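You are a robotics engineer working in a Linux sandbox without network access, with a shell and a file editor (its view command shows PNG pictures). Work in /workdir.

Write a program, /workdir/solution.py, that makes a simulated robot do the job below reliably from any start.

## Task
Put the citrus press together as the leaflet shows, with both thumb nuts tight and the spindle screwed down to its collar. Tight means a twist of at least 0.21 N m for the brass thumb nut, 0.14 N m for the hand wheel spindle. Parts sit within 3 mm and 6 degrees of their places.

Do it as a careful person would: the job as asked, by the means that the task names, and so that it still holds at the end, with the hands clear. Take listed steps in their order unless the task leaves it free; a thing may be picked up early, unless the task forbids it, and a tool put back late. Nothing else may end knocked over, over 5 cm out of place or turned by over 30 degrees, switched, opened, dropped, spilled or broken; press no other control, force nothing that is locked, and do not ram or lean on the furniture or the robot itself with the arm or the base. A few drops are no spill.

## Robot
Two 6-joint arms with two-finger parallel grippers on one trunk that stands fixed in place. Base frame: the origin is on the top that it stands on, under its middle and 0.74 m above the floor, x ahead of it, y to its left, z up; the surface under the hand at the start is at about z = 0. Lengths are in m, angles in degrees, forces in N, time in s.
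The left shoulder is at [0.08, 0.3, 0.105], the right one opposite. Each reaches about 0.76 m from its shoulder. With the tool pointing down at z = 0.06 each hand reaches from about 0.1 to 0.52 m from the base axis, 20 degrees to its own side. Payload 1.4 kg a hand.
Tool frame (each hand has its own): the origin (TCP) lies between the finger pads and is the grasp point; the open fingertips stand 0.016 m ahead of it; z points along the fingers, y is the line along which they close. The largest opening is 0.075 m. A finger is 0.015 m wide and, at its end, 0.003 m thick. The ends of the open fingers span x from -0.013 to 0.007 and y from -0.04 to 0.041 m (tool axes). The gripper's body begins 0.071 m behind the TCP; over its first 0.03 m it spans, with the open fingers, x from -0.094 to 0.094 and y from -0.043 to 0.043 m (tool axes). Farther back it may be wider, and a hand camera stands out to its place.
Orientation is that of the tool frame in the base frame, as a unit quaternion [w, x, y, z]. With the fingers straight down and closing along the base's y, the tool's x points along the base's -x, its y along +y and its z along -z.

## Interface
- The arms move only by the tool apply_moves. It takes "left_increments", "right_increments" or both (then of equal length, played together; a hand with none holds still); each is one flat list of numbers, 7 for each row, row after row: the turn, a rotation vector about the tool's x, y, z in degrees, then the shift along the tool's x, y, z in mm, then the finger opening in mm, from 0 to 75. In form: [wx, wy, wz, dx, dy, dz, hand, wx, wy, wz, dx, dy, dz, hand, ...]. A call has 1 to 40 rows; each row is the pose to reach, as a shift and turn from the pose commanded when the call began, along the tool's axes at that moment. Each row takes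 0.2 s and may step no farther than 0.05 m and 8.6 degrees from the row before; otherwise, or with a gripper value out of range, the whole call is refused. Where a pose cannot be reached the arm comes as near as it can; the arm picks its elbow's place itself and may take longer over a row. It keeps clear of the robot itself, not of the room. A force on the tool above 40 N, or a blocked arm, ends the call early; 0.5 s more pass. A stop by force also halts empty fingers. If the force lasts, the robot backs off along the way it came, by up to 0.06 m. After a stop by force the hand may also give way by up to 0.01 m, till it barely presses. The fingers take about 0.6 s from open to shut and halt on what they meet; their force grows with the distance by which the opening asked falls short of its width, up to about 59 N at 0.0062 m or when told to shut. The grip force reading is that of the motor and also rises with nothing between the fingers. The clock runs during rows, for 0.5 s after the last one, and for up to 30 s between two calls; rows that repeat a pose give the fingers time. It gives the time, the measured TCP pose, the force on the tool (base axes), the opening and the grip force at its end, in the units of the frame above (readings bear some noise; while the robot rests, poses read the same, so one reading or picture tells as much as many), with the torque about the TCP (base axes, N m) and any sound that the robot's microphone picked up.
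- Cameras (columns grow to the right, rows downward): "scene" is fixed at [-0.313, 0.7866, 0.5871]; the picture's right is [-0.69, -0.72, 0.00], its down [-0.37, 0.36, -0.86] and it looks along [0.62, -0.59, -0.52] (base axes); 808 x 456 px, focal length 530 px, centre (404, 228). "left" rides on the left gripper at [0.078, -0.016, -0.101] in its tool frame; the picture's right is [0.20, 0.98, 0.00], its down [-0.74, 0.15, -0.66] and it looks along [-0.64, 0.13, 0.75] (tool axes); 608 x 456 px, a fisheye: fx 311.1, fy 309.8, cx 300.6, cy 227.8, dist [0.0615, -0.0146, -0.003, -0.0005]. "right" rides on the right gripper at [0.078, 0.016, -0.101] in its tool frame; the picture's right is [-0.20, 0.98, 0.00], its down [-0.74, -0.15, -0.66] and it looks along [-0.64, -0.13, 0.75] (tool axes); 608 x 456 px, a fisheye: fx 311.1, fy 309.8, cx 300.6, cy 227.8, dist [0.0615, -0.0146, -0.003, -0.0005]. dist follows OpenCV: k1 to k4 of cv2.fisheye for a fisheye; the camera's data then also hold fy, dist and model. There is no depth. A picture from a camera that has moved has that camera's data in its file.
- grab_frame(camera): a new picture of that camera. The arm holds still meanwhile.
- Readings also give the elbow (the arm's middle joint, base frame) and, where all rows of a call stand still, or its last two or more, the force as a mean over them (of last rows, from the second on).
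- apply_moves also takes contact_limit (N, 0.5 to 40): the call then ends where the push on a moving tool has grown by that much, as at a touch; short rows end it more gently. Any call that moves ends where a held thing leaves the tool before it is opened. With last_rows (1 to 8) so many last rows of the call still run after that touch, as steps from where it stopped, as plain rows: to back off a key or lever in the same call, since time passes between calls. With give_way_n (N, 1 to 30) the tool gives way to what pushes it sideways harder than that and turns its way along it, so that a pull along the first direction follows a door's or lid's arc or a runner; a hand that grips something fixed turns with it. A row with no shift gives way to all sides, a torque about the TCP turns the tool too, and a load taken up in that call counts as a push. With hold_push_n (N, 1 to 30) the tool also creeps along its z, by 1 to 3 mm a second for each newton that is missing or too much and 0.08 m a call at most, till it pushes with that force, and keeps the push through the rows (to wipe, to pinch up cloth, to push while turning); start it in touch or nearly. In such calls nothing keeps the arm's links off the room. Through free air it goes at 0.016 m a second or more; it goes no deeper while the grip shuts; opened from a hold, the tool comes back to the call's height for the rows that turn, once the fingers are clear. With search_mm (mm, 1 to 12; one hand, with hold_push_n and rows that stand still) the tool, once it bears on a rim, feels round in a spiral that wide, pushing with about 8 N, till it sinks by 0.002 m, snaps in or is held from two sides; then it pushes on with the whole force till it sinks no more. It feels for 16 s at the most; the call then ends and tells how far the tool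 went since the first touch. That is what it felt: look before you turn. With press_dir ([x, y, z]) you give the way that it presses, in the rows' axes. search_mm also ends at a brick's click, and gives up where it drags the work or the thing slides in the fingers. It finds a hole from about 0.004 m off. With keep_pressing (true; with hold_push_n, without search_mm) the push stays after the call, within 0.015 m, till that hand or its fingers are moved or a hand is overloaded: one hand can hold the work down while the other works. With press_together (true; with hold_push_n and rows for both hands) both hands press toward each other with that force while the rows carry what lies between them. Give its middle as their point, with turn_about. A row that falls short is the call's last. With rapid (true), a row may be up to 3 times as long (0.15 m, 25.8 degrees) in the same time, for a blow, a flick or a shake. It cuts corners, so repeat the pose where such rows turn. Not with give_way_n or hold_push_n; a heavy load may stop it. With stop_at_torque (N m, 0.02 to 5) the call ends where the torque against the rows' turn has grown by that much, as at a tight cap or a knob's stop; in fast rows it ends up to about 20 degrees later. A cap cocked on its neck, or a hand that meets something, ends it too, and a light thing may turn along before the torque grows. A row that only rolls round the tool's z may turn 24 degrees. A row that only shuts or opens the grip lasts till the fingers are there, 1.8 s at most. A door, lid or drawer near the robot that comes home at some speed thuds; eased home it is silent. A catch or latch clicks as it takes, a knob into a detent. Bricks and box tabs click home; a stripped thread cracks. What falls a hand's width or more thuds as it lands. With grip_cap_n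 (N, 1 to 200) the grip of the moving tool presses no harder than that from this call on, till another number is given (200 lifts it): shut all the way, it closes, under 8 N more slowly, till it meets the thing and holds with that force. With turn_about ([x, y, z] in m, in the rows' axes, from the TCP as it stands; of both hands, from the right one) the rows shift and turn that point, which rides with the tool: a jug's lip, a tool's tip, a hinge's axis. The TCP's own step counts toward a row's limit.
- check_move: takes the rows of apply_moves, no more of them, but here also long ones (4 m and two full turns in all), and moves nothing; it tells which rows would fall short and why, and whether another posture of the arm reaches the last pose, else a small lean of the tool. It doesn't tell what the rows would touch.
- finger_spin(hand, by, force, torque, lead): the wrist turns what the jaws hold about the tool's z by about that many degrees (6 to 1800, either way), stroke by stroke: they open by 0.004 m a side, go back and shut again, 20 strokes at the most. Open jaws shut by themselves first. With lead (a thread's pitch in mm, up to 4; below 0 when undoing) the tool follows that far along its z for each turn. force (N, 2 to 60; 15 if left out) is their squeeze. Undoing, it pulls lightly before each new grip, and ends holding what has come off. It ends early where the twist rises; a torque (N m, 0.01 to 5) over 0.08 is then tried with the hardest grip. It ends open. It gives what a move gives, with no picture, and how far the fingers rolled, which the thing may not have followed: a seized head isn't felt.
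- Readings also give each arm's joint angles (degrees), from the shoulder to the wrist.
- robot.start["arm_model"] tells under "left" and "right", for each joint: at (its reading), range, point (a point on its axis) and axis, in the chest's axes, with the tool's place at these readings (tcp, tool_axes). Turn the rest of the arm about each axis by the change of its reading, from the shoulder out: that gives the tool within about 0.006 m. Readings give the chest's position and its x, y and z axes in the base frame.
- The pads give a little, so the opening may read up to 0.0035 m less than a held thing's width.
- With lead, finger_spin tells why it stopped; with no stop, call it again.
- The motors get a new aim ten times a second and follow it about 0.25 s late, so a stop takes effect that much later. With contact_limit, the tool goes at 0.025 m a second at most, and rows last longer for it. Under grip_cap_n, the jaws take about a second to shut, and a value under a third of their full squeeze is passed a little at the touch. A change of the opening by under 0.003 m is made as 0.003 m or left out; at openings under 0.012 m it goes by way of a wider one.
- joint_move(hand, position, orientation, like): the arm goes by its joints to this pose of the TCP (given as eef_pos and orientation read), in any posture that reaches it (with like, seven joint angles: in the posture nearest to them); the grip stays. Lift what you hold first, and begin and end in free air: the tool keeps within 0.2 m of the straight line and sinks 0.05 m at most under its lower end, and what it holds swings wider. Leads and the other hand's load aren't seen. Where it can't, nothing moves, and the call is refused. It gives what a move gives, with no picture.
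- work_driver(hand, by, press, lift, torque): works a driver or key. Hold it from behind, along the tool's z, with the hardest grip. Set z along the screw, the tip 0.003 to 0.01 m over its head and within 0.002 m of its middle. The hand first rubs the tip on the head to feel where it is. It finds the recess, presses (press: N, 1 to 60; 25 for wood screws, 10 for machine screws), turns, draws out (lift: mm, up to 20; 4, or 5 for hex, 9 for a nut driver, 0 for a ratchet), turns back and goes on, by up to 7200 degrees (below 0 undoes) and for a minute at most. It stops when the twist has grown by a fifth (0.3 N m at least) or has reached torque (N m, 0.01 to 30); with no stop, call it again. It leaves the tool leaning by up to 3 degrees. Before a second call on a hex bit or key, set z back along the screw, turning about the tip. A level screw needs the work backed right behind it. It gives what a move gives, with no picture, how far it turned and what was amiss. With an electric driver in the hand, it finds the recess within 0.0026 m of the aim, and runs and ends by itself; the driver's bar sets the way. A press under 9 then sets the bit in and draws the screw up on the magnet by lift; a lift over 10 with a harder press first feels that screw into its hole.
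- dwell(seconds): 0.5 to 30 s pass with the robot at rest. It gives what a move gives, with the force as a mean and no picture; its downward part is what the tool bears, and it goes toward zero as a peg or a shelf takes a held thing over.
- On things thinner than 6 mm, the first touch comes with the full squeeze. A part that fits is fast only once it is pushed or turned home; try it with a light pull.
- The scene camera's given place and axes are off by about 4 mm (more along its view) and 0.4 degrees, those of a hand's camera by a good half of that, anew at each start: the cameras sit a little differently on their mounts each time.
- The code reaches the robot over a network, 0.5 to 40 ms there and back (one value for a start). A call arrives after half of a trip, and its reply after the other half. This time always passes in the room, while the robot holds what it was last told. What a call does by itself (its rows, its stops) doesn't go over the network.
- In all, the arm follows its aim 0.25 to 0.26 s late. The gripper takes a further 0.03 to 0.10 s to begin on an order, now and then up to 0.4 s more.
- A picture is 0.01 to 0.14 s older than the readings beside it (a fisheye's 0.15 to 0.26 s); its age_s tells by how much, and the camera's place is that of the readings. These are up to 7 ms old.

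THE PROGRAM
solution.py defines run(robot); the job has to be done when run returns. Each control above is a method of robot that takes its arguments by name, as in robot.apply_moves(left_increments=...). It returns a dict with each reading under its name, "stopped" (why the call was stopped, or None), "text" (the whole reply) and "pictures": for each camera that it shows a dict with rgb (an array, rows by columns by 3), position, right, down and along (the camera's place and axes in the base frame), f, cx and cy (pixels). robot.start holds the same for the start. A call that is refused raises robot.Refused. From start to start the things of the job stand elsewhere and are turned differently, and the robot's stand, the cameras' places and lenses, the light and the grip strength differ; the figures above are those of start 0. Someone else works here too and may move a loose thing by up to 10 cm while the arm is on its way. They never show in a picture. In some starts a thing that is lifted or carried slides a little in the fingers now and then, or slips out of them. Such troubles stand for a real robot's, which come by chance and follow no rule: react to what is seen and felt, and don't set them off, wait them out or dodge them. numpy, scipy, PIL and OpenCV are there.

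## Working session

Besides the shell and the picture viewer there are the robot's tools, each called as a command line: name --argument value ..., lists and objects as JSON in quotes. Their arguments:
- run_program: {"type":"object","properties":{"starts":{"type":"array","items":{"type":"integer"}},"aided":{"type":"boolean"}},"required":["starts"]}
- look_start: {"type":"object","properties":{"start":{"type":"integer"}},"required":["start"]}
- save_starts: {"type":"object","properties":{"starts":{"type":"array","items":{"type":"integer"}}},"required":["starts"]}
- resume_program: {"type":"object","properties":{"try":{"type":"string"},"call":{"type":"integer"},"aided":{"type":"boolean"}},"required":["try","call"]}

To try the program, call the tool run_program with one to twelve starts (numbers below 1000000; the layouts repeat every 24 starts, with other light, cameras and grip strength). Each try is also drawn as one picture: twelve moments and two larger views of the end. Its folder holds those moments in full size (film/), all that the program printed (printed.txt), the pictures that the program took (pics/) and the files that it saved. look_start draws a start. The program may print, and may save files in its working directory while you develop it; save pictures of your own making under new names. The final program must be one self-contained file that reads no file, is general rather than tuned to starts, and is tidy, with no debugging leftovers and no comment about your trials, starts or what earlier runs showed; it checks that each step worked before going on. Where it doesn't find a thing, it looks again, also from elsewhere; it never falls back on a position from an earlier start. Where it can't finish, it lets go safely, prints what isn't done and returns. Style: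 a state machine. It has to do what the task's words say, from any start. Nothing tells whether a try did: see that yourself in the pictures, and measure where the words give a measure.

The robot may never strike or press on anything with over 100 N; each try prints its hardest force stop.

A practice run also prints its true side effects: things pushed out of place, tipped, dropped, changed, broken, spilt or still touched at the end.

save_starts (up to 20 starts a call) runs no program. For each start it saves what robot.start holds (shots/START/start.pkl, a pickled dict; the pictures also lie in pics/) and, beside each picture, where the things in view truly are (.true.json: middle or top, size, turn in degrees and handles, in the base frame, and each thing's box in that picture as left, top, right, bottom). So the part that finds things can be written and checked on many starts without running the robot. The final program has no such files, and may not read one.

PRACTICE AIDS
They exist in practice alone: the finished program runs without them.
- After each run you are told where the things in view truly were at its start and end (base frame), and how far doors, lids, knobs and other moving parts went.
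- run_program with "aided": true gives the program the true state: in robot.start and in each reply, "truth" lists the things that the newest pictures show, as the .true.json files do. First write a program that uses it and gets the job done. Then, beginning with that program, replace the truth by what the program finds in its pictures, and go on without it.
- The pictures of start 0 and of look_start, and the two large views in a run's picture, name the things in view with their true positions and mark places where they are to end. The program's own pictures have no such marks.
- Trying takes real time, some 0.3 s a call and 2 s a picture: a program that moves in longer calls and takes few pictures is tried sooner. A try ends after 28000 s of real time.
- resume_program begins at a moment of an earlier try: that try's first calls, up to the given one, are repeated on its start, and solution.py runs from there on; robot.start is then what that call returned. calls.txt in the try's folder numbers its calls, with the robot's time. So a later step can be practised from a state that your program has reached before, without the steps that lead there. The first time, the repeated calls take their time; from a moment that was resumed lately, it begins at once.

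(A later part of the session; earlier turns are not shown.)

```bash
cd /workdir; cat src/50_scene.py
```

```text
# ---------------------------------------------------------------------------------------------
# The scene: where everything is, and how well that is known
# ---------------------------------------------------------------------------------------------
@dataclass(eq=False)
class Thing:
    """A part. Its pose is relative to its holder: the table (None), an arm's tool or another thing."""
    kind: Kind
    slot: slice
    pose: np.ndarray = None
    holder: object = None
    fitted: bool = False  # it has its place in the press
    tight: bool = False  # it has been tightened on its thread
    dropped: bool = False  # it may lie any way up
    agreement: float = 0.0  # how well its outline met the picture when it was last found

    @property
    def name(self):
        return self.kind.name

    @property
    def rests(self):
        return [*self.kind.rests, *self.kind.tumbles * self.dropped]

    @property
    def holds(self):
        return [*self.kind.holds, *self.kind.rescues * self.dropped]

    def world(self):
        if self.holder is None:
            return self.pose
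        return (self.holder.tool() if isinstance(self.holder, Arm) else self.holder.world()) @ self.pose


@dataclass
class Sighting:
    """What one picture says on the twist of a thing against the camera."""
    twist: np.ndarray
    information: np.ndarray
    pull: np.ndarray
    agreement: float
    count: int


FEW_POINTS = 14
SILL = 90.0  # a sill or the like may stand out of the wall by nearly this much


class Scene:
    def __init__(self, start):
        size = len(CALIBRATION)
        self.arms = [Arm('left', start, 0), Arm('right', start, size)]
        kinds = (BASE, LEAFLET, BOARD, YOKE, SIEVE, CONE, NUT, NUT, SLEEVE, SLEEVE, SPINDLE, CRADLE, FUNNEL, CUP, DOME)
        self.things = [Thing(kind, slice(2 * size + 6 * i, 2 * size + 6 * i + 6)) for i, kind in enumerate(kinds)]
        self.base = self.things[0]
        self.covariance = np.diag(np.r_[CALIBRATION_SPREAD, CALIBRATION_SPREAD, np.zeros(6 * len(kinds))] ** 2)
        self.last_read = {arm: arm.read for arm in self.arms}
        chest = 1000 * np.array(start['chest position'])
        foot = Shape(Lathe([(0, 0), (58, 0), (58, 8), (48, 8), (48, 150), (0, 150)]), box((-37, 37), (-101, 101), (0, 12)))
        mast = Shape(Lathe([(0, 0), (56, 0), (56, 110), (0, 110)]),
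                     Block([(x + lean, y, z) for x in (-35, 35) for y in (-35, 35) for lean, z in ((0, 100), (-160, 700))]))
        self.fixtures = [(foot, arm.foot) for arm in self.arms] + [(mast, shift(*chest[:2]))]
        # Until the wall is found, it may stand anywhere beyond the room that the arms take up at the start.
        normals = turn(Z, np.arange(0, 360, 15))[:, :3, X]
        taken = [(normals @ centres[0].T + radii).max(1) for centres, radii in (arm.balls(arm.q, OPEN) for arm in self.arms)]
        taken += [normals @ arm.foot[:3, 3] + 255 for arm in self.arms]
        self.walls, self.wall_found = np.c_[normals, np.max(taken, 0) + SILL], False

    def other(self, arm):
        return self.arms[arm is self.arms[0]]

    def all(self, kind):
        return [thing for thing in self.things if thing.kind is kind]

    def known(self):
        return [thing for thing in self.things if thing.pose is not None]

    def tall_things(self):
        return [thing for thing in self.known() if thing.kind is LEAFLET]

    # --- the filter ---

    def arm_slopes(self, arm, read, lag, camera=False):
        """How the tool or the camera moves (as a twist in the base frame) with the filter's state."""
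        links = link_poses(arm.root, read + arm.joint_error(read, lag))
        slopes = np.zeros((6, len(self.covariance)))
        slopes[:, arm.slot] = np.hstack([joint_twists(links) * term for term in arm.error_terms(read, lag)]
                                        + [adjoint(arm.root @ shift(z=-105)), adjoint(links[-1] @ arm.mount) * camera])
        return slopes

    def slopes(self, thing):
        """The same for a thing, or for whatever may hold one."""
        if thing is None:
            return np.zeros((6, len(self.covariance)))
        if isinstance(thing, Arm):
            return self.arm_slopes(thing, thing.read, thing.aim - thing.read)
        slopes = self.slopes(thing.holder)
        slopes[:, thing.slot] = adjoint(thing.world())
        return slopes

    def moved(self, arm, read):
        """The passing errors of an arm's joints are forgotten as the joints move."""
        change = np.abs(read - self.last_read[arm])
        self.last_read[arm] = read
        kept = np.exp(-change / 12 - 0.15 * np.tanh(change / 0.3))
        cells = np.arange(arm.slot.start, arm.slot.stop)[PASSING]
        arm.calibration[PASSING] *= kept
        self.covariance[cells] *= kept[:, None]
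        self.covariance[:, cells] *= kept
        self.covariance[cells, cells] += (1 - kept ** 2) * CALIBRATION_SPREAD[PASSING] ** 2

    def put(self, thing, world, holder, spread, frame=None):
        """Take a thing to be at a pose from now on, forgetting what was known before."""
        thing.holder, thing.pose = holder, shift()
        thing.pose = inverse(thing.world()) @ world
        self.covariance[thing.slot] = self.covariance[:, thing.slot] = 0
        self.loosen(thing, spread, frame)

    def loosen(self, thing, spread, frame=None):
        """Allow for a twist of that spread, in the given frame or else upright at the thing's middle."""
        world = thing.world()
        if frame is None:
            frame = shift(*carry(world, [thing.kind.shape.middle * [1, 1, 0.3]])[0])
        root = adjoint(inverse(world) @ frame) * spread
        self.covariance[thing.slot, thing.slot] += root @ root.T

    def doubt(self, thing, point, against):
        """Covariance (3 x 3, base frame) of a point of a thing against another thing or a tool."""
        lever = adjoint(shift(*-carry(thing.world(), [point])[0]))[3:]
        slopes = lever @ (self.slopes(thing) - self.slopes(against))
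        return slopes @ self.covariance @ slopes.T

    def relative_slopes(self, view, thing):
        return adjoint(inverse(thing.world())) @ (self.slopes(thing) - self.arm_slopes(view.arm, view.read, view.lag, True))

    def absorb(self, slopes, information, pull):
        """The Kalman update for a measurement in information form."""
        shared = self.covariance @ slopes.T
        gain = shared @ np.linalg.inv(np.eye(len(pull)) + information @ slopes @ shared)
        change = gain @ pull
        self.covariance -= gain @ information @ shared.T
        self.covariance = (self.covariance + self.covariance.T) / 2
        for arm in self.arms:
            arm.calibration += change[arm.slot]
        for thing in self.known():
            thing.pose = thing.pose @ twisted(change[thing.slot])

    # --- fitting outlines ---

    def hidden(self, view, points, things):
        eye, hidden = view.camera()[:3, 3], view.screened(points)
        for shape, pose in self.fixtures + [(thing.kind.shape, thing.world()) for thing in things]:
            hidden |= shape.hides(carry(inverse(pose), [eye])[0], carry(inverse(pose), points))
        return hidden

    def visible_edges(self, view, thing, world):
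        """The edge points (in its own axes) that a thing at that pose would show in the view."""
        shape, relative = thing.kind.shape, inverse(view.camera()) @ world
        middle = carry(relative, [shape.middle])[0]
        if angle_between(middle, np.eye(3)[Z]) > 60 + np.degrees(shape.size / length(middle)) or length(middle) > 800:
            return np.zeros((2, 0, 3))
        eye = inverse(relative)[:3, 3]
        points, directions = shape.edges(eye, np.clip(length(middle) / 75, max(1.5, shape.size / 45), 12))
        shown = view.lens.covers(view.lens.pixels(carry(relative, points))) & (length(np.cross(unit(points - eye), directions)) > 0.25)
        shown[shown] = ~shape.hides(eye, points[shown])
        others = [other for other in self.known() if other is not thing]
        shown[shown] = ~self.hidden(view, carry(world, points[shown]), others)
        return points[shown], directions[shown]

    def sight(self, view, thing):
        """Fit a thing's outline to a picture, within what is known of its pose. None if too little shows."""
        world = thing.world()
        relative = inverse(view.camera()) @ world
        points, directions = self.visible_edges(view, thing, world)
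        if len(points) < FEW_POINTS:
            return None
        slopes = self.relative_slopes(view, thing)
        prior = slopes @ self.covariance @ slopes.T + 1e-6 * np.eye(6)
        outline, twist = Outline(view, relative, points, directions), np.zeros(6)
        doubt = outline.doubt(prior)
        if doubt > 1.5:
            twist = outline.search(prior)
        for spreads in ((2.5, 2, 1.5), (1.5, 1.2, 1), (1, 0.8, 0.7, 0.7))[0 if doubt > 8 else 1 if doubt > 1.5 else 2:]:
            if twist.any():
                points, directions = self.visible_edges(view, thing, world @ twisted(twist))
                if len(points) < FEW_POINTS:
                    return None
                outline = Outline(view, relative @ twisted(twist), points, directions)
            outline.find_edges(round(2 * spreads[0]) + 2)
            start = twist
            for spread in spreads:
                information, pull = outline.match(twist - start, spread)
                pull = pull + information @ start
                twist = np.linalg.solve(information + np.linalg.inv(prior), pull)
        # The edges of one picture err together: by a shift, by their scale and by a slight turn.
        eye, middle = inverse(relative)[:3, 3], points.mean(0)
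        pixel = length(middle - eye) / view.lens.focal[0]
        share = pixel / np.sqrt((length(points - middle) ** 2).mean())
        facing = Rotation.align_vectors([middle - eye], [[0, 0, 1]])[0].as_matrix()
        common = adjoint(pose_of(facing, middle)) * [15 * share, 15 * share, 6 * share, 0.15 * pixel, 0.15 * pixel,
                                                     0.25 * share * length(middle - eye)]
        weaken = np.linalg.inv(np.eye(6) + information @ common @ common.T)
        return Sighting(twist, weaken @ information, weaken @ pull, outline.agreement.mean(), len(points))

    def measure(self, view, things=None):
        """Update the scene from a picture. Returns the sighting of each thing that should show in it."""
        self.moved(view.arm, view.read)
        sightings = {}
        for thing in self.known() if things is None else things:
            sighting = self.sight(view, thing)
            if sighting:
                sightings[thing] = sighting
                if sighting.agreement > thing.kind.agreement and thing.kind is not LEAFLET:
                    self.absorb(self.relative_slopes(view, thing), sighting.information, sighting.pull)
        self.moved(view.arm, view.arm.read)
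        return sightings

    def refit(self, view, thing, spreads, frame=None, least=None):
        """Measure a thing that may have shifted by a little, or else by up to about one of the growing spreads.

        Returns whether it was found, or None if too little of it shows.
        """
        before, fits, least = self.state(), [], least or thing.kind.agreement
        first, *wider = np.asarray(spreads, float)
        for spread, penalty in [(0.1 * first, 0), (0.4 * first, 0.015), (first, 0.035)] + [(each, 0.07) for each in wider]:
            self.loosen(thing, spread, frame)
            sighting = self.measure(view, [thing]).get(thing)
            if sighting:
                fits.append((sighting.agreement - penalty, sighting.agreement, self.state()))
            self.restore(before)
            if not sighting or sighting.agreement > max(0.5, thing.agreement - 0.04):
                break
        if not fits:
            return None
        merit, agreement, state = max(fits, key=lambda fit: fit[0])
        if merit < least:
            return False
        self.restore(state)
        thing.agreement = agreement
        return True

    # --- finding things ---

    def state(self):
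        return (self.covariance.copy(), dict(self.last_read), [arm.calibration.copy() for arm in self.arms],
                [(thing.pose, thing.holder) for thing in self.things])

    def restore(self, state):
        covariance, last_read, calibrations, poses = state
        self.covariance, self.last_read = covariance.copy(), dict(last_read)
        for arm, calibration in zip(self.arms, calibrations):
            arm.calibration = calibration.copy()
        for thing, (pose, holder) in zip(self.things, poses):
            thing.pose, thing.holder = pose, holder

    def best_views(self, views, thing, count):
        """The views that show the most of a thing from the nearest."""
        world, worth = thing.world(), []
        for view in views:
            points, _ = self.visible_edges(view, thing, world)
            worth.append(len(points) / length(view.camera()[:3, 3] - world[:3, 3]) * (len(points) >= FEW_POINTS))
        return [views[i] for i in np.argsort(worth)[::-1][:count] if worth[i]]

    def try_out(self, thing, guesses, views, holder=None):
        """Fit a thing to several views from each guess (merit, pose, spread). Keep the best, if it is good."""
        before, best, best_score = self.state(), None, thing.kind.agreement
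        for merit, pose, spread in guesses:
            self.put(thing, pose, holder, spread)
            chosen = self.best_views(views, thing, 4)
            for view in chosen[:2]:
                self.measure(view, [thing])
            scores = [sighting.agreement for view in chosen[::-1] for sighting in self.measure(view, [thing]).values()]
            score = np.sum(scores) / (len(scores) + 0.3) + 0.5 * (merit - 0.2)
            if score > best_score:
                best, best_score = self.state(), score
            self.restore(before)
        if best:
            self.restore(best)
            thing.agreement = best_score
        return best is not None

    def free(self, xy):
        """Whether the middle of a further thing could be at these places on the table."""
        points = np.c_[xy, np.full(len(xy), 10)]
        taken = (points @ self.walls[:, :3].T > self.walls[:, 3] - 25).any(1) & self.wall_found
        taken |= np.min([length(points - arm.foot[:3, 3]) for arm in self.arms], 0) > 800
        for shape, pose in self.fixtures + [(thing.kind.shape, thing.world()) for thing in self.known()]:
            inside = carry(inverse(pose), points)
            taken |= ((inside > shape.low - [10, 10, 0]) & (inside < shape.high + 10)).all(1) & (shape.gap(inside) < 35)
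        return ~taken

    def detect(self, thing, overhead):
        """Look for a thing on the table where nothing else is. Returns whether it was found."""
        thing.pose, thing.holder, guesses = None, None, []
        for rest in thing.rests:
            spread = [0.02, 0.02, 3 if thing.kind.period else 0.02, 3, 3, 0.1] if rest[Z, Z] > 0.99 else [0.7, 0.7, 4, 3, 3, 0.4]
            guesses += [(merit, pose, spread) for merit, pose in overhead.candidates(thing.kind, rest, self.free)]
        guesses.sort(key=lambda guess: -guess[0])
        guesses = [guess for guess in guesses[:4 + 4 * thing.dropped] if guess[0] > 0.6 * guesses[0][0]]
        return self.try_out(thing, guesses, overhead.views)

    def detect_base(self, views):
        """Find the base in a single picture, as the arms' pictures do not agree before it has calibrated them."""
        guesses = [(*guess, view) for view in views
                   for guess in Overhead(self, [view]).candidates(BASE, shift(), self.free, 1)]
        before = self.state()
        for _, pose, view in sorted(guesses, key=lambda guess: -guess[0])[:3]:
            self.put(self.base, pose, None, [0.02, 0.02, 20, 100, 100, 0.1])
            ray = unit(carry(inverse(pose), [view.camera()[:3, 3]])[0])
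            information = np.diag([0, 0, 1, 1, 1, 1]) / 25 - np.outer(np.r_[0, 0, 0, ray], np.r_[0, 0, 0, ray]) / 25
            self.absorb(self.relative_slopes(view, self.base), information, np.zeros(6))
            sighting = self.measure(view).get(self.base)
            if sighting and sighting.agreement > BASE.agreement + 0.1:
                self.calibrate([other for other in views if other is not view])
                return True
            self.restore(before)
        return False

    def wall_behind(self, leaflet, overhead):
        """The plane of the wall: it stands behind the leaflet, and along the table's edges."""
        wall = overhead.straightest(leaflet.pose) @ shift(y=LEAFLET.shape.high[Y] + 10)
        return np.array([[*wall[:3, Y], wall[:3, Y] @ wall[:3, 3]]])

    def detect_wall(self, views):
        """Look for the leaflet and the wall. They count as found once further pictures show them where they were."""
        leaflet, = self.all(LEAFLET)
        before, leaflet.pose = leaflet.pose, None
        overhead = Overhead(self, views)
        if self.detect(leaflet, overhead):
            wall = self.wall_behind(leaflet, overhead)
            if min(wall[0, 3] - wall[0, :3] @ pose[:3, 3] for pose in [self.base.pose] + [arm.foot for arm in self.arms]) < 100:
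                leaflet.pose = None
            elif before is not None and (np.abs(twist_of(inverse(before) @ leaflet.pose)) < [1, 1, 10, 40, 40, 5]).all():
                self.walls, self.wall_found = wall, True
        return self.wall_found

    def calibrate(self, views):
        """Measure the base in the views, in each turn taking the one that leaves the least room for a mistake."""
        edges = {view: self.visible_edges(view, self.base, self.base.world()) for view in views}
        views = [view for view in views if len(edges[view][0]) > 5 * FEW_POINTS]

        def risk(view):
            slopes = self.relative_slopes(view, self.base)
            outline = Outline(view, inverse(view.camera()) @ self.base.world(), *edges[view])
            return (outline.doubt(slopes @ self.covariance @ slopes.T) + 2) / len(outline.pixels)

        while views:
            view = min(views, key=risk)
            views.remove(view)
            self.measure(view, [self.base])
```

```bash
cd /workdir; cat src/60_planner.py
```

```text
# ---------------------------------------------------------------------------------------------
# Planning: clearance, routes, grasps and viewpoints
# ---------------------------------------------------------------------------------------------
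ROOMY = 30.0  # more clearance than this is no better
# On its way a hand keeps clear of the height of what has not been found yet, or may have been moved.
TALLEST, SLEEVE_TOPS, CRUISE = 265.0, 100.0, 48.0
LIFT = 72.0  # a part is lifted and lowered straight by this much
DETOUR = 4.0  # a plan is worth this much less if the part is set down on the way
DRAG = 36.0  # the peg board may be slid aside by this much
LINK_MARGINS = (5.0, -4.0)  # added to the bulk of the arm's links: as a rule, and where there is no other way
SWING_ROOM = 12.0  # the fingers open this much wider to swing back round a threaded part
# With the wrist bent farther to the side, or the elbow straighter, the hand cannot be steered finely.
STEADY_WRIST, STEADY_ELBOW = 74.0, 46.0
JOINT_COST = np.array([1.3, 1.3, 1.3, 0.8, 0.7, 0.6])
HIGH = np.array([0, -40, 93, 69, 0, 0], float)  # drawn in, above everything on the table


@dataclass(eq=False)
class Place:
    """A pose at which a part is taken or set down, and from how far above it goes straight there."""
    world: np.ndarray
    rise: float = LIFT
    holder: Thing = None  # the base, if the place is in the press
    threaded: bool = False


def ball_gaps(centres, radii, other_centres, other_radii):
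    squares = (centres ** 2).sum(-1)[..., :, None] + (other_centres ** 2).sum(-1)[..., None, :]
    squares -= 2 * centres @ np.swapaxes(other_centres, -1, -2)
    return (np.sqrt(np.abs(squares)) - radii[:, None] - other_radii).min((-1, -2))


def gape(width):
    """How wide the fingers open round a part."""
    return min(max(width + 9, 17), OPEN)


def cramp(arm, q):
    """How much harder the hand is to steer and to adjust in a posture."""
    return (np.clip(np.abs(q[..., 4]) - STEADY_WRIST, 0, 9) + np.clip(STEADY_ELBOW - q[..., 2], 0, 20) / 3.5
            + 3 * np.clip(3.5 - arm.leeway(q), 0, 3))


def load_balls(thing, pose):
    """Balls along the rims and flanks of a thing that lies at that pose in the tool."""
    points, _ = thing.kind.shape.edges(np.array([500.0, 0, 0]), 11)
    points = points[np.unique(np.round(points / 9), axis=0, return_index=True)[1]]
    return np.c_[carry(pose, points), np.full(len(points), 2)]


class Planner:
    def __init__(self, scene):
        self.scene, self.floor, self.link_margin = scene, TALLEST, LINK_MARGINS[0]
        self.shunned = []  # arms and tool poses with which something has gone wrong

    def clearance(self, arm, q, opening, load=(), ignore=(), floor=None, alone=False):
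        """The least gap (mm) that the arm has in each posture.

        With a floor, the hand has to keep above that height; without, the fingertips and the load
        may go down to the table. With `alone` the other arm is taken to have gone aside.
        """
        reachable, q = np.atleast_1d(arm.leeway(q)) > 0, np.nan_to_num(q)
        centres, radii = arm.balls(q, opening, load)
        count, fingers = len(load), 2 * len(FINGER_BALLS)
        hand = count + fingers + len(arm.hand_balls)
        gaps = centres[..., 2] - radii - (floor or 0)
        gaps[:, -len(LINK_BALLS[1]):] = ROOMY
        if floor is None:
            gaps[:, :count] = ROOMY
            tips = gaps[:, count:count + fingers]
            tips += np.tile(np.clip(FINGER_BALLS[:, 2] + 25, 0, ROOMY), 2) * np.clip(tips / 1.5, 0, 1)
        to_wall = (self.scene.walls[:, 3] - centres @ self.scene.walls[:, :3].T).min(-1) - radii
        gaps = np.minimum(gaps, np.minimum(to_wall, 6 + 14 * to_wall / SILL))
        things = [thing for thing in self.scene.known() if thing not in ignore and thing.holder is not arm]
        wider = np.broadcast_to(radii + self.link_margin * (np.arange(len(radii)) >= hand), gaps.shape)
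        for index, (shape, pose) in enumerate(self.scene.fixtures + [(thing.kind.shape, thing.world()) for thing in things]):
            near = length(centres - carry(pose, [shape.middle])[0]) < shape.size + wider + ROOMY
            if index < len(self.scene.fixtures):
                near[:, -len(LINK_BALLS[1]):] = False
            if near.any():
                gaps[near] = np.minimum(gaps[near], shape.gap(carry(inverse(pose), centres[near])) - wider[near])
        upper = slice(-len(LINK_BALLS[1]) - 2, None)
        least = np.minimum(gaps.min(1), ball_gaps(centres[:, :hand], radii[:hand], centres[:, upper], radii[upper]))
        least = np.minimum(least, 2 * arm.body_gap(q) - 15)
        other, bulk = self.scene.other(arm), upper if alone else slice(None)
        other_centres, other_radii = other.balls(other.aside if alone else np.vstack([other.q, *other.ahead]), OPEN)
        for posture in other_centres:
            least = np.minimum(least, ball_gaps(centres, radii, posture[bulk], other_radii[bulk]) - 18)
        return np.where(reachable, np.minimum(least, ROOMY), -ROOMY)

    def route(self, arm, goal):
        """Postures that lead to the goal on straight joint moves, by a lazily checked road map; or None."""
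        load = load_balls(arm.load, arm.load.pose) if arm.load else ()
        ends = np.array([np.clip(arm.q, *(arm.limits + arm.calibration[ZERO, None] + [3, -3]).T), goal])

        def room(q):
            return self.clearance(arm, q, arm.opening, load, floor=self.floor)

        end_room = room(ends)

        def passable(a, b, margin):
            q = np.linspace(a, b, int(np.abs((b - a) * JOINT_COST).max() / 2) + 2)
            from_ends = np.abs((q[:, None] - ends) * JOINT_COST).max(2)
            return (room(q) >= np.minimum((end_room - 2 + np.maximum(from_ends - 4, 0) / 2).min(1), margin)).all()

        if passable(*ends, 20):
            return [goal]
        high = np.array([HIGH + [end[0], 0, 0, 0, 0, 0] for end in ends])
        nodes = [ends + share * (high - ends) for share in (0.25, 0.5, 1)] + [high + [0, -18, 14, 8, 0, 0]]
        nodes += [arm.solve(shift(z=rise) @ arm.tool(ends)) for rise in (40, 90, 150)]
        nodes += [ends - [0, back, 0, up, 0, 0] for back, up in ((12, 0), (25, 0), (25, 35), (45, 35))]
        for count, margin in ((30, 20), (0, 20), (100, 20), (0, 12), (50, 12), (200, 12)):
            between, lifted = RANDOM.uniform(size=(2, count, 1))
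            strewn = (1 - lifted) * (ends[0] + between * (ends[1] - ends[0])) + lifted * (high[0] + between * (high[1] - high[0]))
            stops = np.vstack(nodes + [strewn + RANDOM.normal(size=(count, 6)) * np.sqrt(count) * [1.5, 2, 2, 2, 2, 3]])
            stops = np.vstack([ends, stops[room(stops) > margin - 5]])
            cost = length((stops[:, None] - stops) * JOINT_COST) + 15
            checked = set()
            for _ in range(200 + count):
                distance, before = dijkstra(cost, indices=1, return_predecessors=True)
                if distance[0] > 5000:
                    break
                path = [0]
                while path[-1] != 1:
                    path.append(before[path[-1]])
                for a, b in zip(path, path[1:]):
                    if (a, b) not in checked and not passable(stops[a], stops[b], margin):
                        cost[a, b] = cost[b, a] = 1e4
                        break
                    checked.add((a, b))
                else:
                    return list(stops[path[1:]])
        return None

    def viewpoint(self, arm, points, distances=(150, 260), avoid=(), elevations=(25, 85), subjects=(), unlike=()):
        """A posture from which the arm's camera sees the points well, across the directions to avoid."""
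        scene, middle, count = self.scene, np.mean(points, 0), 1500
        distance = RANDOM.uniform(*distances, count)
        toward = heading(middle - arm.foot[:3, 3]) + RANDOM.uniform(-110, 110, count)
        sight = pointing(toward, 90 - RANDOM.uniform(*elevations, count))
        ahead = turn(Y, RANDOM.uniform(10, 34, count)) @ turn(X, RANDOM.uniform(-18, 18, count))
        tools = sight @ turn(Z, RANDOM.uniform(-40, 40, count)) @ ahead
        eyes = middle - distance[:, None] * sight[:, :3, Z]
        tools[:, :3, 3] = eyes - tools[:, :3, :3] @ arm.mount[:3, 3]
        q = arm.solve(tools)
        worth = -distance / 150 - length(np.nan_to_num(q - arm.q) * JOINT_COST) / 300
        for direction in avoid:
            worth += 2 * np.minimum(length(np.cross(sight[:, :3, Z], unit(direction))), 0.85)
        if len(unlike):
            worth += length(np.nan_to_num(q[:, None] - unlike)).min(1) / 20
        chosen = np.flatnonzero(arm.leeway(q) > 4)
        chosen = chosen[np.argsort(-worth[chosen])[:250]]
        if len(chosen):
            chosen = chosen[self.clearance(arm, q[chosen], arm.opening, floor=self.floor) > 18][:40]
        screens = [thing for thing in scene.known() if thing not in subjects]
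        for index in chosen:
            view = View(arm, scene.other(arm), q=q[index])
            shown = view.lens.covers(view.lens.pixels(carry(inverse(view.camera()), points)))
            hidden = (~shown | scene.hidden(view, points, screens)).mean()
            worth[index] -= 4 * hidden + 10 * (hidden > 0.7)
        chosen = chosen[worth[chosen] > -8]
        return q[chosen[worth[chosen].argmax()]] if len(chosen) else None

    def sight_lines(self, view, points):
        """How well a view shows each of some points on the table."""
        camera = view.camera()
        worth = sight_worth(view.lens, camera, points)
        shown = worth > 0
        worth[shown] *= ~self.scene.hidden(view, points[shown], self.scene.known())
        return worth

    def vantage(self, arm, points, wanted):
        """The posture that shows the most of the wanted points on the table."""
        q = RANDOM.uniform((-125, -55, 25, 10, -75, -112), (125, 50, 135, 85, 75, 112), (6000, 6))
        q = q[(arm.leeway(q) > 4) & (arm.tool(q)[:, Z, 3] > self.floor + 30)][:2500]
        q = q[self.clearance(arm, q, arm.opening, floor=self.floor) > 20][:250]
        if not len(q):
            return None
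        some = RANDOM.choice(len(points), 250, p=wanted / wanted.sum())
        cameras = arm.tool(q) @ arm.mount
        worth = sight_worth(arm.lens, cameras, points[some])
        shown, inside = worth > 0, carry(inverse(cameras), points[some])
        for shape, pose in hand_shapes(inverse(arm.mount), arm.opening):
            worth[shown] *= ~shape.hides(np.linalg.inv(pose)[:3, 3], carry(np.linalg.inv(pose), inside[shown]))
        effort = 1 + length((q - arm.q) * JOINT_COST) / 500
        best = np.argsort(-worth.sum(1) / effort)[:10]
        gains = np.array([self.sight_lines(View(arm, self.scene.other(arm), q=q[i]), points) @ wanted for i in best])
        return q[best[(gains / effort[best]).argmax()]]

    # --- taking and placing ---

    def ease(self, arm, tools, rise, opening, thing):
        """How easily the arm can work at each tool pose, and straight above it; below zero if it cannot."""
        heights = np.linspace(0, rise, int(rise / 35) + 2)
        q = arm.solve(shift(z=heights[:, None]) @ tools)
        leeway = arm.leeway(q).min(0)
        room, reachable = np.zeros(len(tools)), leeway > 0.3
        if reachable.any():
            gaps = self.clearance(arm, q[:, reachable].reshape(-1, 6), opening, ignore=[thing], alone=True)
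            room[reachable] = gaps.reshape(len(heights), -1).min(0)
        ease = np.maximum(10 + 14 * np.tanh(room / 12) + 7 * np.tanh(leeway / 6) - cramp(arm, q).max(0), 1)
        for shunned in (tool for owner, tool in self.shunned if owner is arm):
            alike = (tools[:, :3, :3] * shunned[:3, :3]).sum((1, 2)) > 1 + 2 * np.cos(np.radians(22))
            ease[alike & (length(tools[:, :3, 3] - shunned[:3, 3]) < 60)] *= 0.65
        return np.where(reachable & (room > 1.5), ease, -1)

    def widest(self, arm, tool, rise, thing, width):
        """The widest opening that is of use round a part, as far as there is room for it."""
        q = arm.solve(shift(z=np.linspace(0, rise, 4)) @ tool)
        for opening in np.minimum(width + np.array([20, 14]), OPEN):
            if self.clearance(arm, q, opening, ignore=[thing]).min() >= min(self.clearance(arm, q, gape(width), ignore=[thing]).min(), 6):
                return max(opening, gape(width))
        return gape(width)

    def lane(self, arm, tool, opening, thing=None, hold=None, alone=True):
        """Tool poses on a straight way from a tight place to a roomier one; None if there is none."""
        load = load_balls(thing, inverse(hold)) if thing else ()
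        ways = np.vstack([pointing(np.arange(0, 360, 15), tilt)[:, :3, Z] for tilt in (90, 125)] + [(0, 0, 1)])
        ways = np.vstack([ways, tool[:3, X], -tool[:3, X], -tool[:3, Z]])
        ways = ways[ways[:, Z] > -0.3]

        def room(tools):
            return self.clearance(arm, arm.solve(tools), opening, load, [thing], self.floor, alone)

        first = room(tool[None])[0]
        least, best, most = np.full(len(ways), ROOMY), [], first
        for distance in np.arange(12, 290, 12):
            if most > 19 or not len(ways):
                break
            tools = pose_of(np.eye(3), distance * ways) @ tool
            gaps = room(tools)
            least = np.minimum(least, gaps)
            keep = least > min(first - 1.5, 4)
            choice = np.argmax(np.where(least >= least.max() - 3, np.minimum(gaps, 20) + least / 10, -ROOMY))
            if keep[choice] and gaps[choice] > min(most + 1, 19):
                best, most = [tools[choice]], gaps[choice]
            ways, least = ways[keep], least[keep]
        return best if most > 11 else None

    def options(self, arm, thing, world, rise, holds):
        """For each hold the tool poses (by the part's turns) that have the part at `world`, and their ease."""
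        tools = world @ thing.kind.turns() @ np.array([hold.tool for hold in holds])[:, None]
        ease = np.full(tools.shape[:2], -1.0)
        for width in {hold.width for hold in holds}:
            some = [hold.width == width for hold in holds]
            ease[some] = self.ease(arm, tools[some].reshape(-1, 4, 4), rise, gape(width), thing).reshape(sum(some), -1)
        slant = np.degrees(np.arcsin(np.abs(tools[..., Z, Y])))
        return tools, np.where(ease > 0, ease - slant / 2, ease)

    def swings(self, arm, thing, seat, rise, holds):
        """As `options`, but with how many degrees the hand can swing the part clockwise from each pose."""
        holds = [Hold(hold.tool, hold.width + SWING_ROOM, 0) for hold in holds]
        tools, ease = self.options(arm, thing, seat, rise, holds)
        free = (ease > 0) & (self.options(arm, thing, shift(z=6) @ seat, 0, holds)[1] > 21)
        free &= np.abs(arm.solve(tools)[..., 4]) < STEADY_WRIST
        runs = np.cumprod([np.roll(free, steps, 1) for steps in range(22)], 0).sum(0)
        return tools, 7.5 * (runs - 1)

    def placings(self, arm, thing, goal, holds):
        """The options at a goal; on a thread, the easier the farther the hand can swing."""
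        if not goal.threaded:
            return self.options(arm, thing, goal.world, goal.rise, holds)
        tools, spans = self.swings(arm, thing, goal.world, goal.rise, holds)
        ease = 14 + np.minimum(spans, 100) / 7 + spans / 200 - cramp(arm, arm.solve(shift(z=goal.rise) @ tools))
        return tools, np.where(spans > 20, np.maximum(ease, 1), -1)

    def accesses(self, arm, thing, hold, tools, ease, rise):
        """Those of the tool poses for a hold that have a lane, the easiest first: each index with its lane."""
        for index in np.argsort(-ease)[:6]:
            if ease[index] > 0:
                lane = self.lane(arm, shift(z=rise) @ tools[index], gape(hold.width), thing, hold.tool)
                if lane is not None:
                    yield index, lane

    def takings(self, thing, start):
        """The ways to take a thing from a place: each arm and hold with its options."""
        holds = thing.holds
        return [(arm, hold, (tools, ease, start.rise)) for arm in self.scene.arms
                for hold, tools, ease in zip(holds, *self.options(arm, thing, start.world, start.rise, holds)) if ease.max() > 0]

    def transfer(self, thing, takings, goal):
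        """The best of some takings that gets a thing to a goal: its worth, arm and hold; or None."""
        choices = []
        for arm in {arm for arm, *_ in takings}:
            holds, starts = zip(*[(hold, start) for owner, hold, start in takings if owner is arm])
            for hold, start, tools, ease in zip(holds, starts, *self.placings(arm, thing, goal, holds)):
                if ease.max() > 0:
                    worth = min(start[1].max(), ease.max()) + 0.3 * ease.max() - hold.drawback
                    choices.append((worth, arm, hold, start, (tools, ease, goal.rise)))
        for worth, arm, hold, *ends in sorted(choices, key=lambda choice: -choice[0])[:10]:
            if all(any(self.accesses(arm, thing, hold, *end)) for end in ends):
                return worth, arm, hold
        return None

    def room_for(self, thing, points):
        """The gap that a thing would have to all others, for each of some sets of its points."""
        solids = self.scene.fixtures + [(other.kind.shape, other.world()) for other in self.scene.known() if other is not thing]
        gaps = np.min([shape.gap(carry(inverse(pose), points.reshape(-1, 3))) for shape, pose in solids], 0)
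        return gaps.reshape(len(points), -1).min(1)

    def spots(self, thing):
        """Free places where a thing can be set down: as it normally rests or, if it has fallen over, on its side."""
        kind, (board,), count = thing.kind, self.scene.all(BOARD), 250
        rests = np.array([kind.rests[0], *kind.tumbles[:thing.dropped]])
        spots = shift(RANDOM.uniform(100, 520, count), RANDOM.uniform(-400, 400, count)) @ turn(Z, RANDOM.uniform(0, 360, count))
        spots = spots @ rests[RANDOM.integers(len(rests), size=count)]
        spots = list(spots[self.room_for(thing, carry(spots, load_balls(thing, shift())[:, :3])) > 22])
        if kind in PERCHES and board.pose is not None:
            spots[60:60] = board.world() @ PERCHES[kind] @ turn(Z, np.arange(25, 160, 13) if kind.period else [0])
        return map(Place, spots)

    def stopover(self, thing, takings, goal, least):
        """The best way, if worth more than the least, to get a thing to its goal in two transfers.

        Returns its worth, the first arm and hold, and the spot; or None.
        """
        found = []
        for tried, spot in enumerate(self.spots(thing) if takings else ()):
            if len(found) >= 5 - tried // 25 and max((option[0] for option in found), default=0) > 25 - len(found) - tried / 12:
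                break
            first = self.transfer(thing, takings, spot)
            second = first and first[0] - DETOUR > least and self.transfer(thing, self.takings(thing, spot), goal)
            if second and second[0] - DETOUR > least:
                found.append((min(first[0], second[0]) - DETOUR, *first[1:], spot))
        return max(found, key=lambda option: option[0], default=None)

    def fetch(self, starts, goal):
        """The best way to get one of some things from its start to a goal: thing, arm, hold and stopover; or None."""
        for self.link_margin in LINK_MARGINS:
            takings = {thing: self.takings(thing, start) for thing, start in starts.items()}
            plans = [(plan[0], thing, *plan[1:], None) for thing in starts if (plan := self.transfer(thing, takings[thing], goal))]
            direct = max((plan[0] for plan in plans), default=-ROOMY)
            if direct < 22:
                plans += [(plan[0], thing, *plan[1:]) for thing in starts if (plan := self.stopover(thing, takings[thing], goal, direct))]
            if plans:
                return max(plans, key=lambda plan: plan[0])[1:]
        self.link_margin = LINK_MARGINS[0]
        return None

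    def drag(self, thing):
        """How to slide the empty peg board aside for a thing that it hems in: the arm, hold and spot; or None."""
        (board,), choices = self.scene.all(BOARD), []
        start, middle, outline = board.pose, shift(*BOARD.shape.middle), load_balls(board, shift())[:, :3]
        headings, turns = (each.ravel() for each in np.meshgrid(np.arange(0, 360, 22.5), (0, -14, 14)))
        for way in np.c_[np.zeros((len(turns), 2)), turns, carry(turn(Z, headings), [(DRAG, 0, 0)])[:, 0]]:
            path = start @ middle @ twisted(np.linspace(0, 1, 5)[:, None] * way) @ inverse(middle)
            gaps = self.room_for(board, carry(path, outline))
            if gaps.min() > min(gaps[0] - 1, 6):
                board.pose = path[-1]
                eases = [ease.max() for *_, (_, ease, _) in self.takings(thing, Place(thing.world()))]
                choices += [(sum(sorted(eases)[-3:]), Place(path[-1]))] * bool(eases)
        board.pose = start
        takings = [(arm, hold, options) for arm, hold, options in self.takings(board, Place(start))
                   if self.clearance(arm, arm.solve(options[0]), gape(hold.width + 8), alone=True)[0] > 1]
        for _, spot in sorted(choices, key=lambda choice: -choice[0]):
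            if plan := self.transfer(board, takings, spot):
                return *plan[1:], spot
        return None

    def best_swing(self, thing, goal):
        """The arm, hold and turn from which a threaded part is turned best, and by how much; or None."""
        holds, choices = thing.kind.holds, []
        for arm in self.scene.arms:
            for hold, tools, spans in zip(holds, *self.swings(arm, thing, goal.world, goal.rise, holds)):
                choices.append((spans.max() - 12 * hold.drawback, arm, hold, tools, spans))
        for _, arm, hold, tools, spans in sorted(choices, key=lambda choice: -choice[0])[:8]:
            if spans.max() > 20 and any(self.accesses(arm, thing, hold, tools, spans - spans.max() + 20, goal.rise)):
                return arm, hold, tools, spans
        return None
```

```bash
cd /workdir; cat src/70_rig.py src/80_lookout.py
```

```text
# ---------------------------------------------------------------------------------------------
# Moving and looking
# ---------------------------------------------------------------------------------------------
MAX_ROWS = 40


def row_lengths(tools):
    """The steps between tool poses, as shares of the longest row that is used."""
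    steps = twist_of(inverse(tools[:-1]) @ tools[1:])
    return np.maximum(length(steps[:, :3]) / 7.5, length(steps[:, 3:]) / 42)


def easing(count):
    """Shares of a way for about so many rows, with a gentle end."""
    shares = np.arange(1, count + 1) / count
    return np.r_[shares[:-1], 1 - 0.4 / count, 1 - 0.12 / count, 1] if count > 1 else shares


class Rig:
    def __init__(self, robot, scene, planner):
        self.robot, self.scene, self.planner = robot, scene, planner

    def play(self, arm, aims, grip=None, **options):
        """Send rows of joint aims (as the robot reckons them), with one opening for all or one for each.

        Returns why they were cut short, if they were.
        """
        grips = np.broadcast_to(arm.grip if grip is None else np.clip(grip, 0, OPEN), len(aims))
        aims = np.vstack([arm.aim, aims])
        pieces = np.ceil(row_lengths(arm.drawn_tool(aims)) / 1.11).clip(1).astype(int)
        aims = np.vstack([np.linspace(a, b, count + 1)[1:] for a, b, count in zip(aims, aims[1:], pieces)])
        grips, arm.grip = np.repeat(grips, pieces), float(grips[-1])
        for first in range(0, len(aims), MAX_ROWS):
            batch = aims[first:first + MAX_ROWS]
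            rows = twist_of(inverse(arm.drawn_tool(arm.aim)) @ arm.drawn_tool(batch))
            rows = np.c_[rows, grips[first:first + MAX_ROWS]]
            try:
                reply = self.robot.apply_moves(**{arm.name + '_increments': rows.round(4).ravel().tolist()}, **options)
            except self.robot.Refused as refusal:
                raise Setback(f'the move was refused ({refusal})') from None
            for each in self.scene.arms:
                each.take(reply)
            self.scene.moved(arm, arm.read)
            short = next((f'{key}: {reply[key]}' for key in reply if 'out of reach' in key), None)
            if reply['stopped']:  # a stop sets both arms' aims to their readings
                for each in self.scene.arms:
                    each.aim = each.read.copy()
                return reply['stopped']
            if short:  # the aim stays at the last row that could be reached
                passed = np.vstack([arm.aim, batch])
                misses = np.abs(passed - arm.read).max(1)
                arm.aim = arm.read.copy() if misses.min() > 1.3 else passed[misses.argmin()]
                return short
            arm.aim = batch[-1]
        return None

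    def must_play(self, arm, aims, grip=None, **options):
        cut = self.play(arm, aims, grip, **options)
        if cut:
            raise Setback(f'the {arm.name} arm was stopped ({cut})')

    def follow(self, arm, stops, grip=None):
        """Go through postures on straight joint moves, easing in and out of each."""
        aims, here = [], arm.aim
        arm.leads -= arm.leads.mean(0) / 2  # what was learnt in one posture holds but partly for the next
        for stop in stops:
            line = np.linspace(here, arm.reading_for(stop) + arm.bias(stop), 60)
            steps = np.maximum(row_lengths(arm.drawn_tool(line)), np.abs(line[1] - line[0]).max() / 9) + 1e-6
            covered = np.r_[0, np.cumsum(steps)]
            count = int(np.ceil(covered[-1] + 1.2))
            speeds = np.minimum(1, 0.4 * np.minimum(np.arange(count) + 1, count - np.arange(count)))
            shares = np.interp(np.cumsum(speeds) / speeds.sum() * covered[-1], covered, np.linspace(0, 1, len(line)))
            aims.append(here + shares[:, None] * (line[-1] - here))
            here = line[-1]
        self.must_play(arm, np.vstack(aims + [here]), grip)

    def travel(self, arm, goal, grip=None):
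        """Take an arm to a posture, if there is a free way. Returns whether there is."""
        stops = self.planner.route(arm, goal)
        if stops:
            self.follow(arm, stops, grip)
        return bool(stops)

    def rise(self, arm):
        """Lift a hand straight up out of whatever is round it, tilting it no more than it must."""
        tool, stops = arm.tool(), []
        out = turn(Z, heading(tool[:3, 3] - arm.foot[:3, 3]))
        tools = out @ turn(Y, -np.arange(0.0, 50)) @ inverse(out) @ tool
        for height in np.arange(tool[Z, 3] + 25, TALLEST + 65, 25):
            tools[:, :3, 3] = [*tool[:2, 3], height]
            q = arm.solve(tools)
            stops.append(q[np.argmax(arm.leeway(q) > 2)])
        self.must_play(arm, arm.reading_for(np.array(stops)))
        self.follow(arm, [HIGH + [arm.q[0], 0, 0, 0, 0, 0]])

    def park(self, arm):
        """Take an arm out of the other's way: aside or, where that is not known to be free, drawn in."""
        for parked in (arm.aside, HIGH + [35 * arm.side, 0, 0, 0, 0, 0]):
            if np.abs(arm.q - parked).max() < 8:
                return
            if self.planner.clearance(arm, parked, OPEN)[0] > 5 and self.travel(arm, parked):
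                return
        print(f'The {arm.name} arm finds no free way to draw in.')

    def slide(self, arm, tools, pace=10.0, **manner):
        """Move the tool on straight lines through poses, by `pace` mm a row; the manner is that of `lead`."""
        path = [arm.tool()]
        for index, tool in enumerate(tools):
            start, way = path[-1], twist_of(inverse(path[-1]) @ tool)
            count = int(np.ceil(max(length(way[3:]) / pace, length(way[:3]) / min(0.7 * pace, 7), 0.1)))
            shares = easing(count) if index == len(tools) - 1 else np.arange(1, count + 1) / count
            path += list(start @ twisted(shares[:, None] * way))
        return self.lead(arm, np.array(path[1:]), **manner)

    def lead(self, arm, tools, push=None, grip=None, relax=True, **options):
        """Go through tool poses, one a row, with each joint aimed ahead by its friction.

        A new opening is taken up before the move. With a push (N, downward) the tool is taken to
        touch something; without, the joints' leads are corrected by how well they arrive.
        """
        q = arm.solve(tools)
        if (arm.leeway(q) < -1.5).any():
            raise Setback(f'the {arm.name} arm cannot reach there')
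        reads, bias = np.vstack([arm.read, arm.reading_for(q)]), arm.bias(q[-1])
        reached, ways = arm.read, [np.zeros(6)]
        for read in reads[1:]:
            moving = np.abs(read - reached) > 0.035
            ways.append(np.where(moving, np.sign(read - reached), ways[-1]))
            reached = np.where(moving, read, reached)
        aims = reads[1:] + bias + np.array(ways[1:]) * (arm.leads[1] - arm.leads[0]) / 2
        aims = np.vstack([aims, aims[-1], reads[-1] + bias if relax else aims[-1]])
        if push:
            aims += push * arm.yielding(q[-1]) * np.minimum(np.arange(1, len(aims) + 1) / 3, 1)[:, None]
        if grip is not None:
            aims = np.vstack([np.tile(arm.read + bias, (3, 1)), aims])
            grip = np.r_[arm.grip, np.full(len(aims) - 1, grip)]
        cut = self.play(arm, np.clip(aims, *(arm.limits + [-1.5, 1.5]).T), grip, **options)
        if push is None and not cut:
            change = np.clip(0.7 * (reads[-1] - arm.read), -0.3, 0.3) * np.abs(ways[-1])
            arm.leads += change * (0.6 + 0.4 * ways[-1] * [[-1], [1]])
            middle, half = arm.leads.mean(0), np.clip((arm.leads[1] - arm.leads[0]) / 2, 0.4 * FRICTION, 1.8 * FRICTION)
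            arm.leads = np.clip(middle, -2.5, 2.5) + half * [[-1], [1]]
        return cut

    def glide(self, arm, tools, pace=14.0, **manner):
        """Slide, where nothing should stop the arm."""
        cut = self.slide(arm, tools, pace, **manner) if len(tools) else None
        if cut:
            raise Setback(f'the {arm.name} arm was stopped ({cut})')

    def settle(self, arm, tool, points, tolerance, upright=0.4):
        """Nudge the tool till some points (in its axes) are where that pose has them; height counts by `upright`.

        Returns by how much they still miss.
        """
        for nudges in range(6):
            miss = length((carry(arm.tool(), points) - carry(tool, points)) * [1, 1, upright]).max()
            if miss < tolerance * (1 + 0.15 * nudges) or nudges == 5:
                return miss
            self.glide(arm, [tool], 5)

    def shut(self, arm, force):
        self.must_play(arm, [arm.aim] * 3, 0, grip_cap_n=force)

    def open(self, arm, opening):
        """Take the strain off the arm, then open the fingers."""
        if self.play(arm, [arm.read + arm.leads.mean(0)] * 4, [arm.grip, arm.grip, opening, opening]):
            self.play(arm, [arm.aim] * 3, opening)

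    def look(self, arm):
        picture = self.robot.grab_frame(camera=arm.name)['pictures'][arm.name]
        return View(arm, self.scene.other(arm), picture['rgb'])


class Lookout:
    """Finds things on the table, with both hands' cameras."""

    def __init__(self, scene, planner, rig):
        self.scene, self.planner, self.rig = scene, planner, rig
        xy = np.stack(np.meshgrid(np.arange(-190, 800, 35), np.arange(-700, 740, 35)), -1).reshape(-1, 2)
        self.points = np.c_[xy, np.full(len(xy), 12.0)]
        self.begin()

    def begin(self, near=None):
        """Start a new search with no pictures, above all round a place."""
        self.views, self.near = [], near

    def wanted(self):
        """How much a further picture of each point of the table is wanted."""
        scene, points = self.scene, self.points
        reach = np.min([length(points - arm.foot[:3, 3]) for arm in scene.arms], 0)
        wanted = np.clip((720 - reach) / 120, 0, 1) * scene.free(points[:, :2])
        if self.near is None:
            wanted *= 0.25 + np.exp(-(length((points - [320, 50, 0]) * [1, 0.65, 0]) / 350) ** 2)
        else:
            wanted *= 0.03 + np.exp(-(length((points - self.near)[:, :2]) / 130) ** 2)
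        return wanted * np.exp(-sum(self.planner.sight_lines(view, points) for view in self.views) / 0.6)

    def sweep(self, arms, count):
        """Take so many pictures with each arm."""
        for arm in arms:
            self.rig.park(self.scene.other(arm))
            wanted = self.wanted()
            for _ in range(count):
                q = self.planner.vantage(arm, self.points, wanted)
                if q is not None and self.visit(arm, q):
                    wanted *= np.exp(-self.planner.sight_lines(self.views[-1], self.points) / 0.6)

    def visit(self, arm, q):
        arrived = self.rig.travel(arm, q, OPEN)
        if arrived:
            self.views.append(self.rig.look(arm))
        return arrived

    def study_base(self, arms, count):
        """Calibrate the arms by pictures of the base, from postures unlike those so far."""
        base = self.scene.base
        for arm in arms:
            self.rig.park(self.scene.other(arm))
            for _ in range(count):
                points = carry(base.world(), [(x, y, z) for x in (-80, 80) for y, z in ((-55, 16), (55, 16), (0, 130))])
                so_far = np.array([view.read for view in self.views if view.arm is arm] or [arm.read])
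                q = self.planner.viewpoint(arm, points, (270, 430), elevations=(30, 80), subjects=[base], unlike=so_far)
                if q is not None and self.visit(arm, q):
                    self.scene.calibrate(self.views[-1:])

    def missing(self):
        return [thing for thing in self.scene.things if thing.pose is None]

    def recognise(self, overhead):
        """Look for the missing things in the pictures so far."""
        scene = self.scene
        board, = scene.all(BOARD)
        for thing in self.missing():
            if thing.kind is SLEEVE and board.pose is not None:
                pegs = [peg for peg in board.world() @ PEGS if all(
                    length(other.world()[:3, 3] - peg[:3, 3]) > 20 for other in scene.known() if other.kind is SLEEVE)]
                if scene.try_out(thing, [(0.2, peg, [1, 1, 0.02, 2, 2, 0.5]) for peg in pegs], self.views):
                    continue
            scene.detect(thing, overhead)
```

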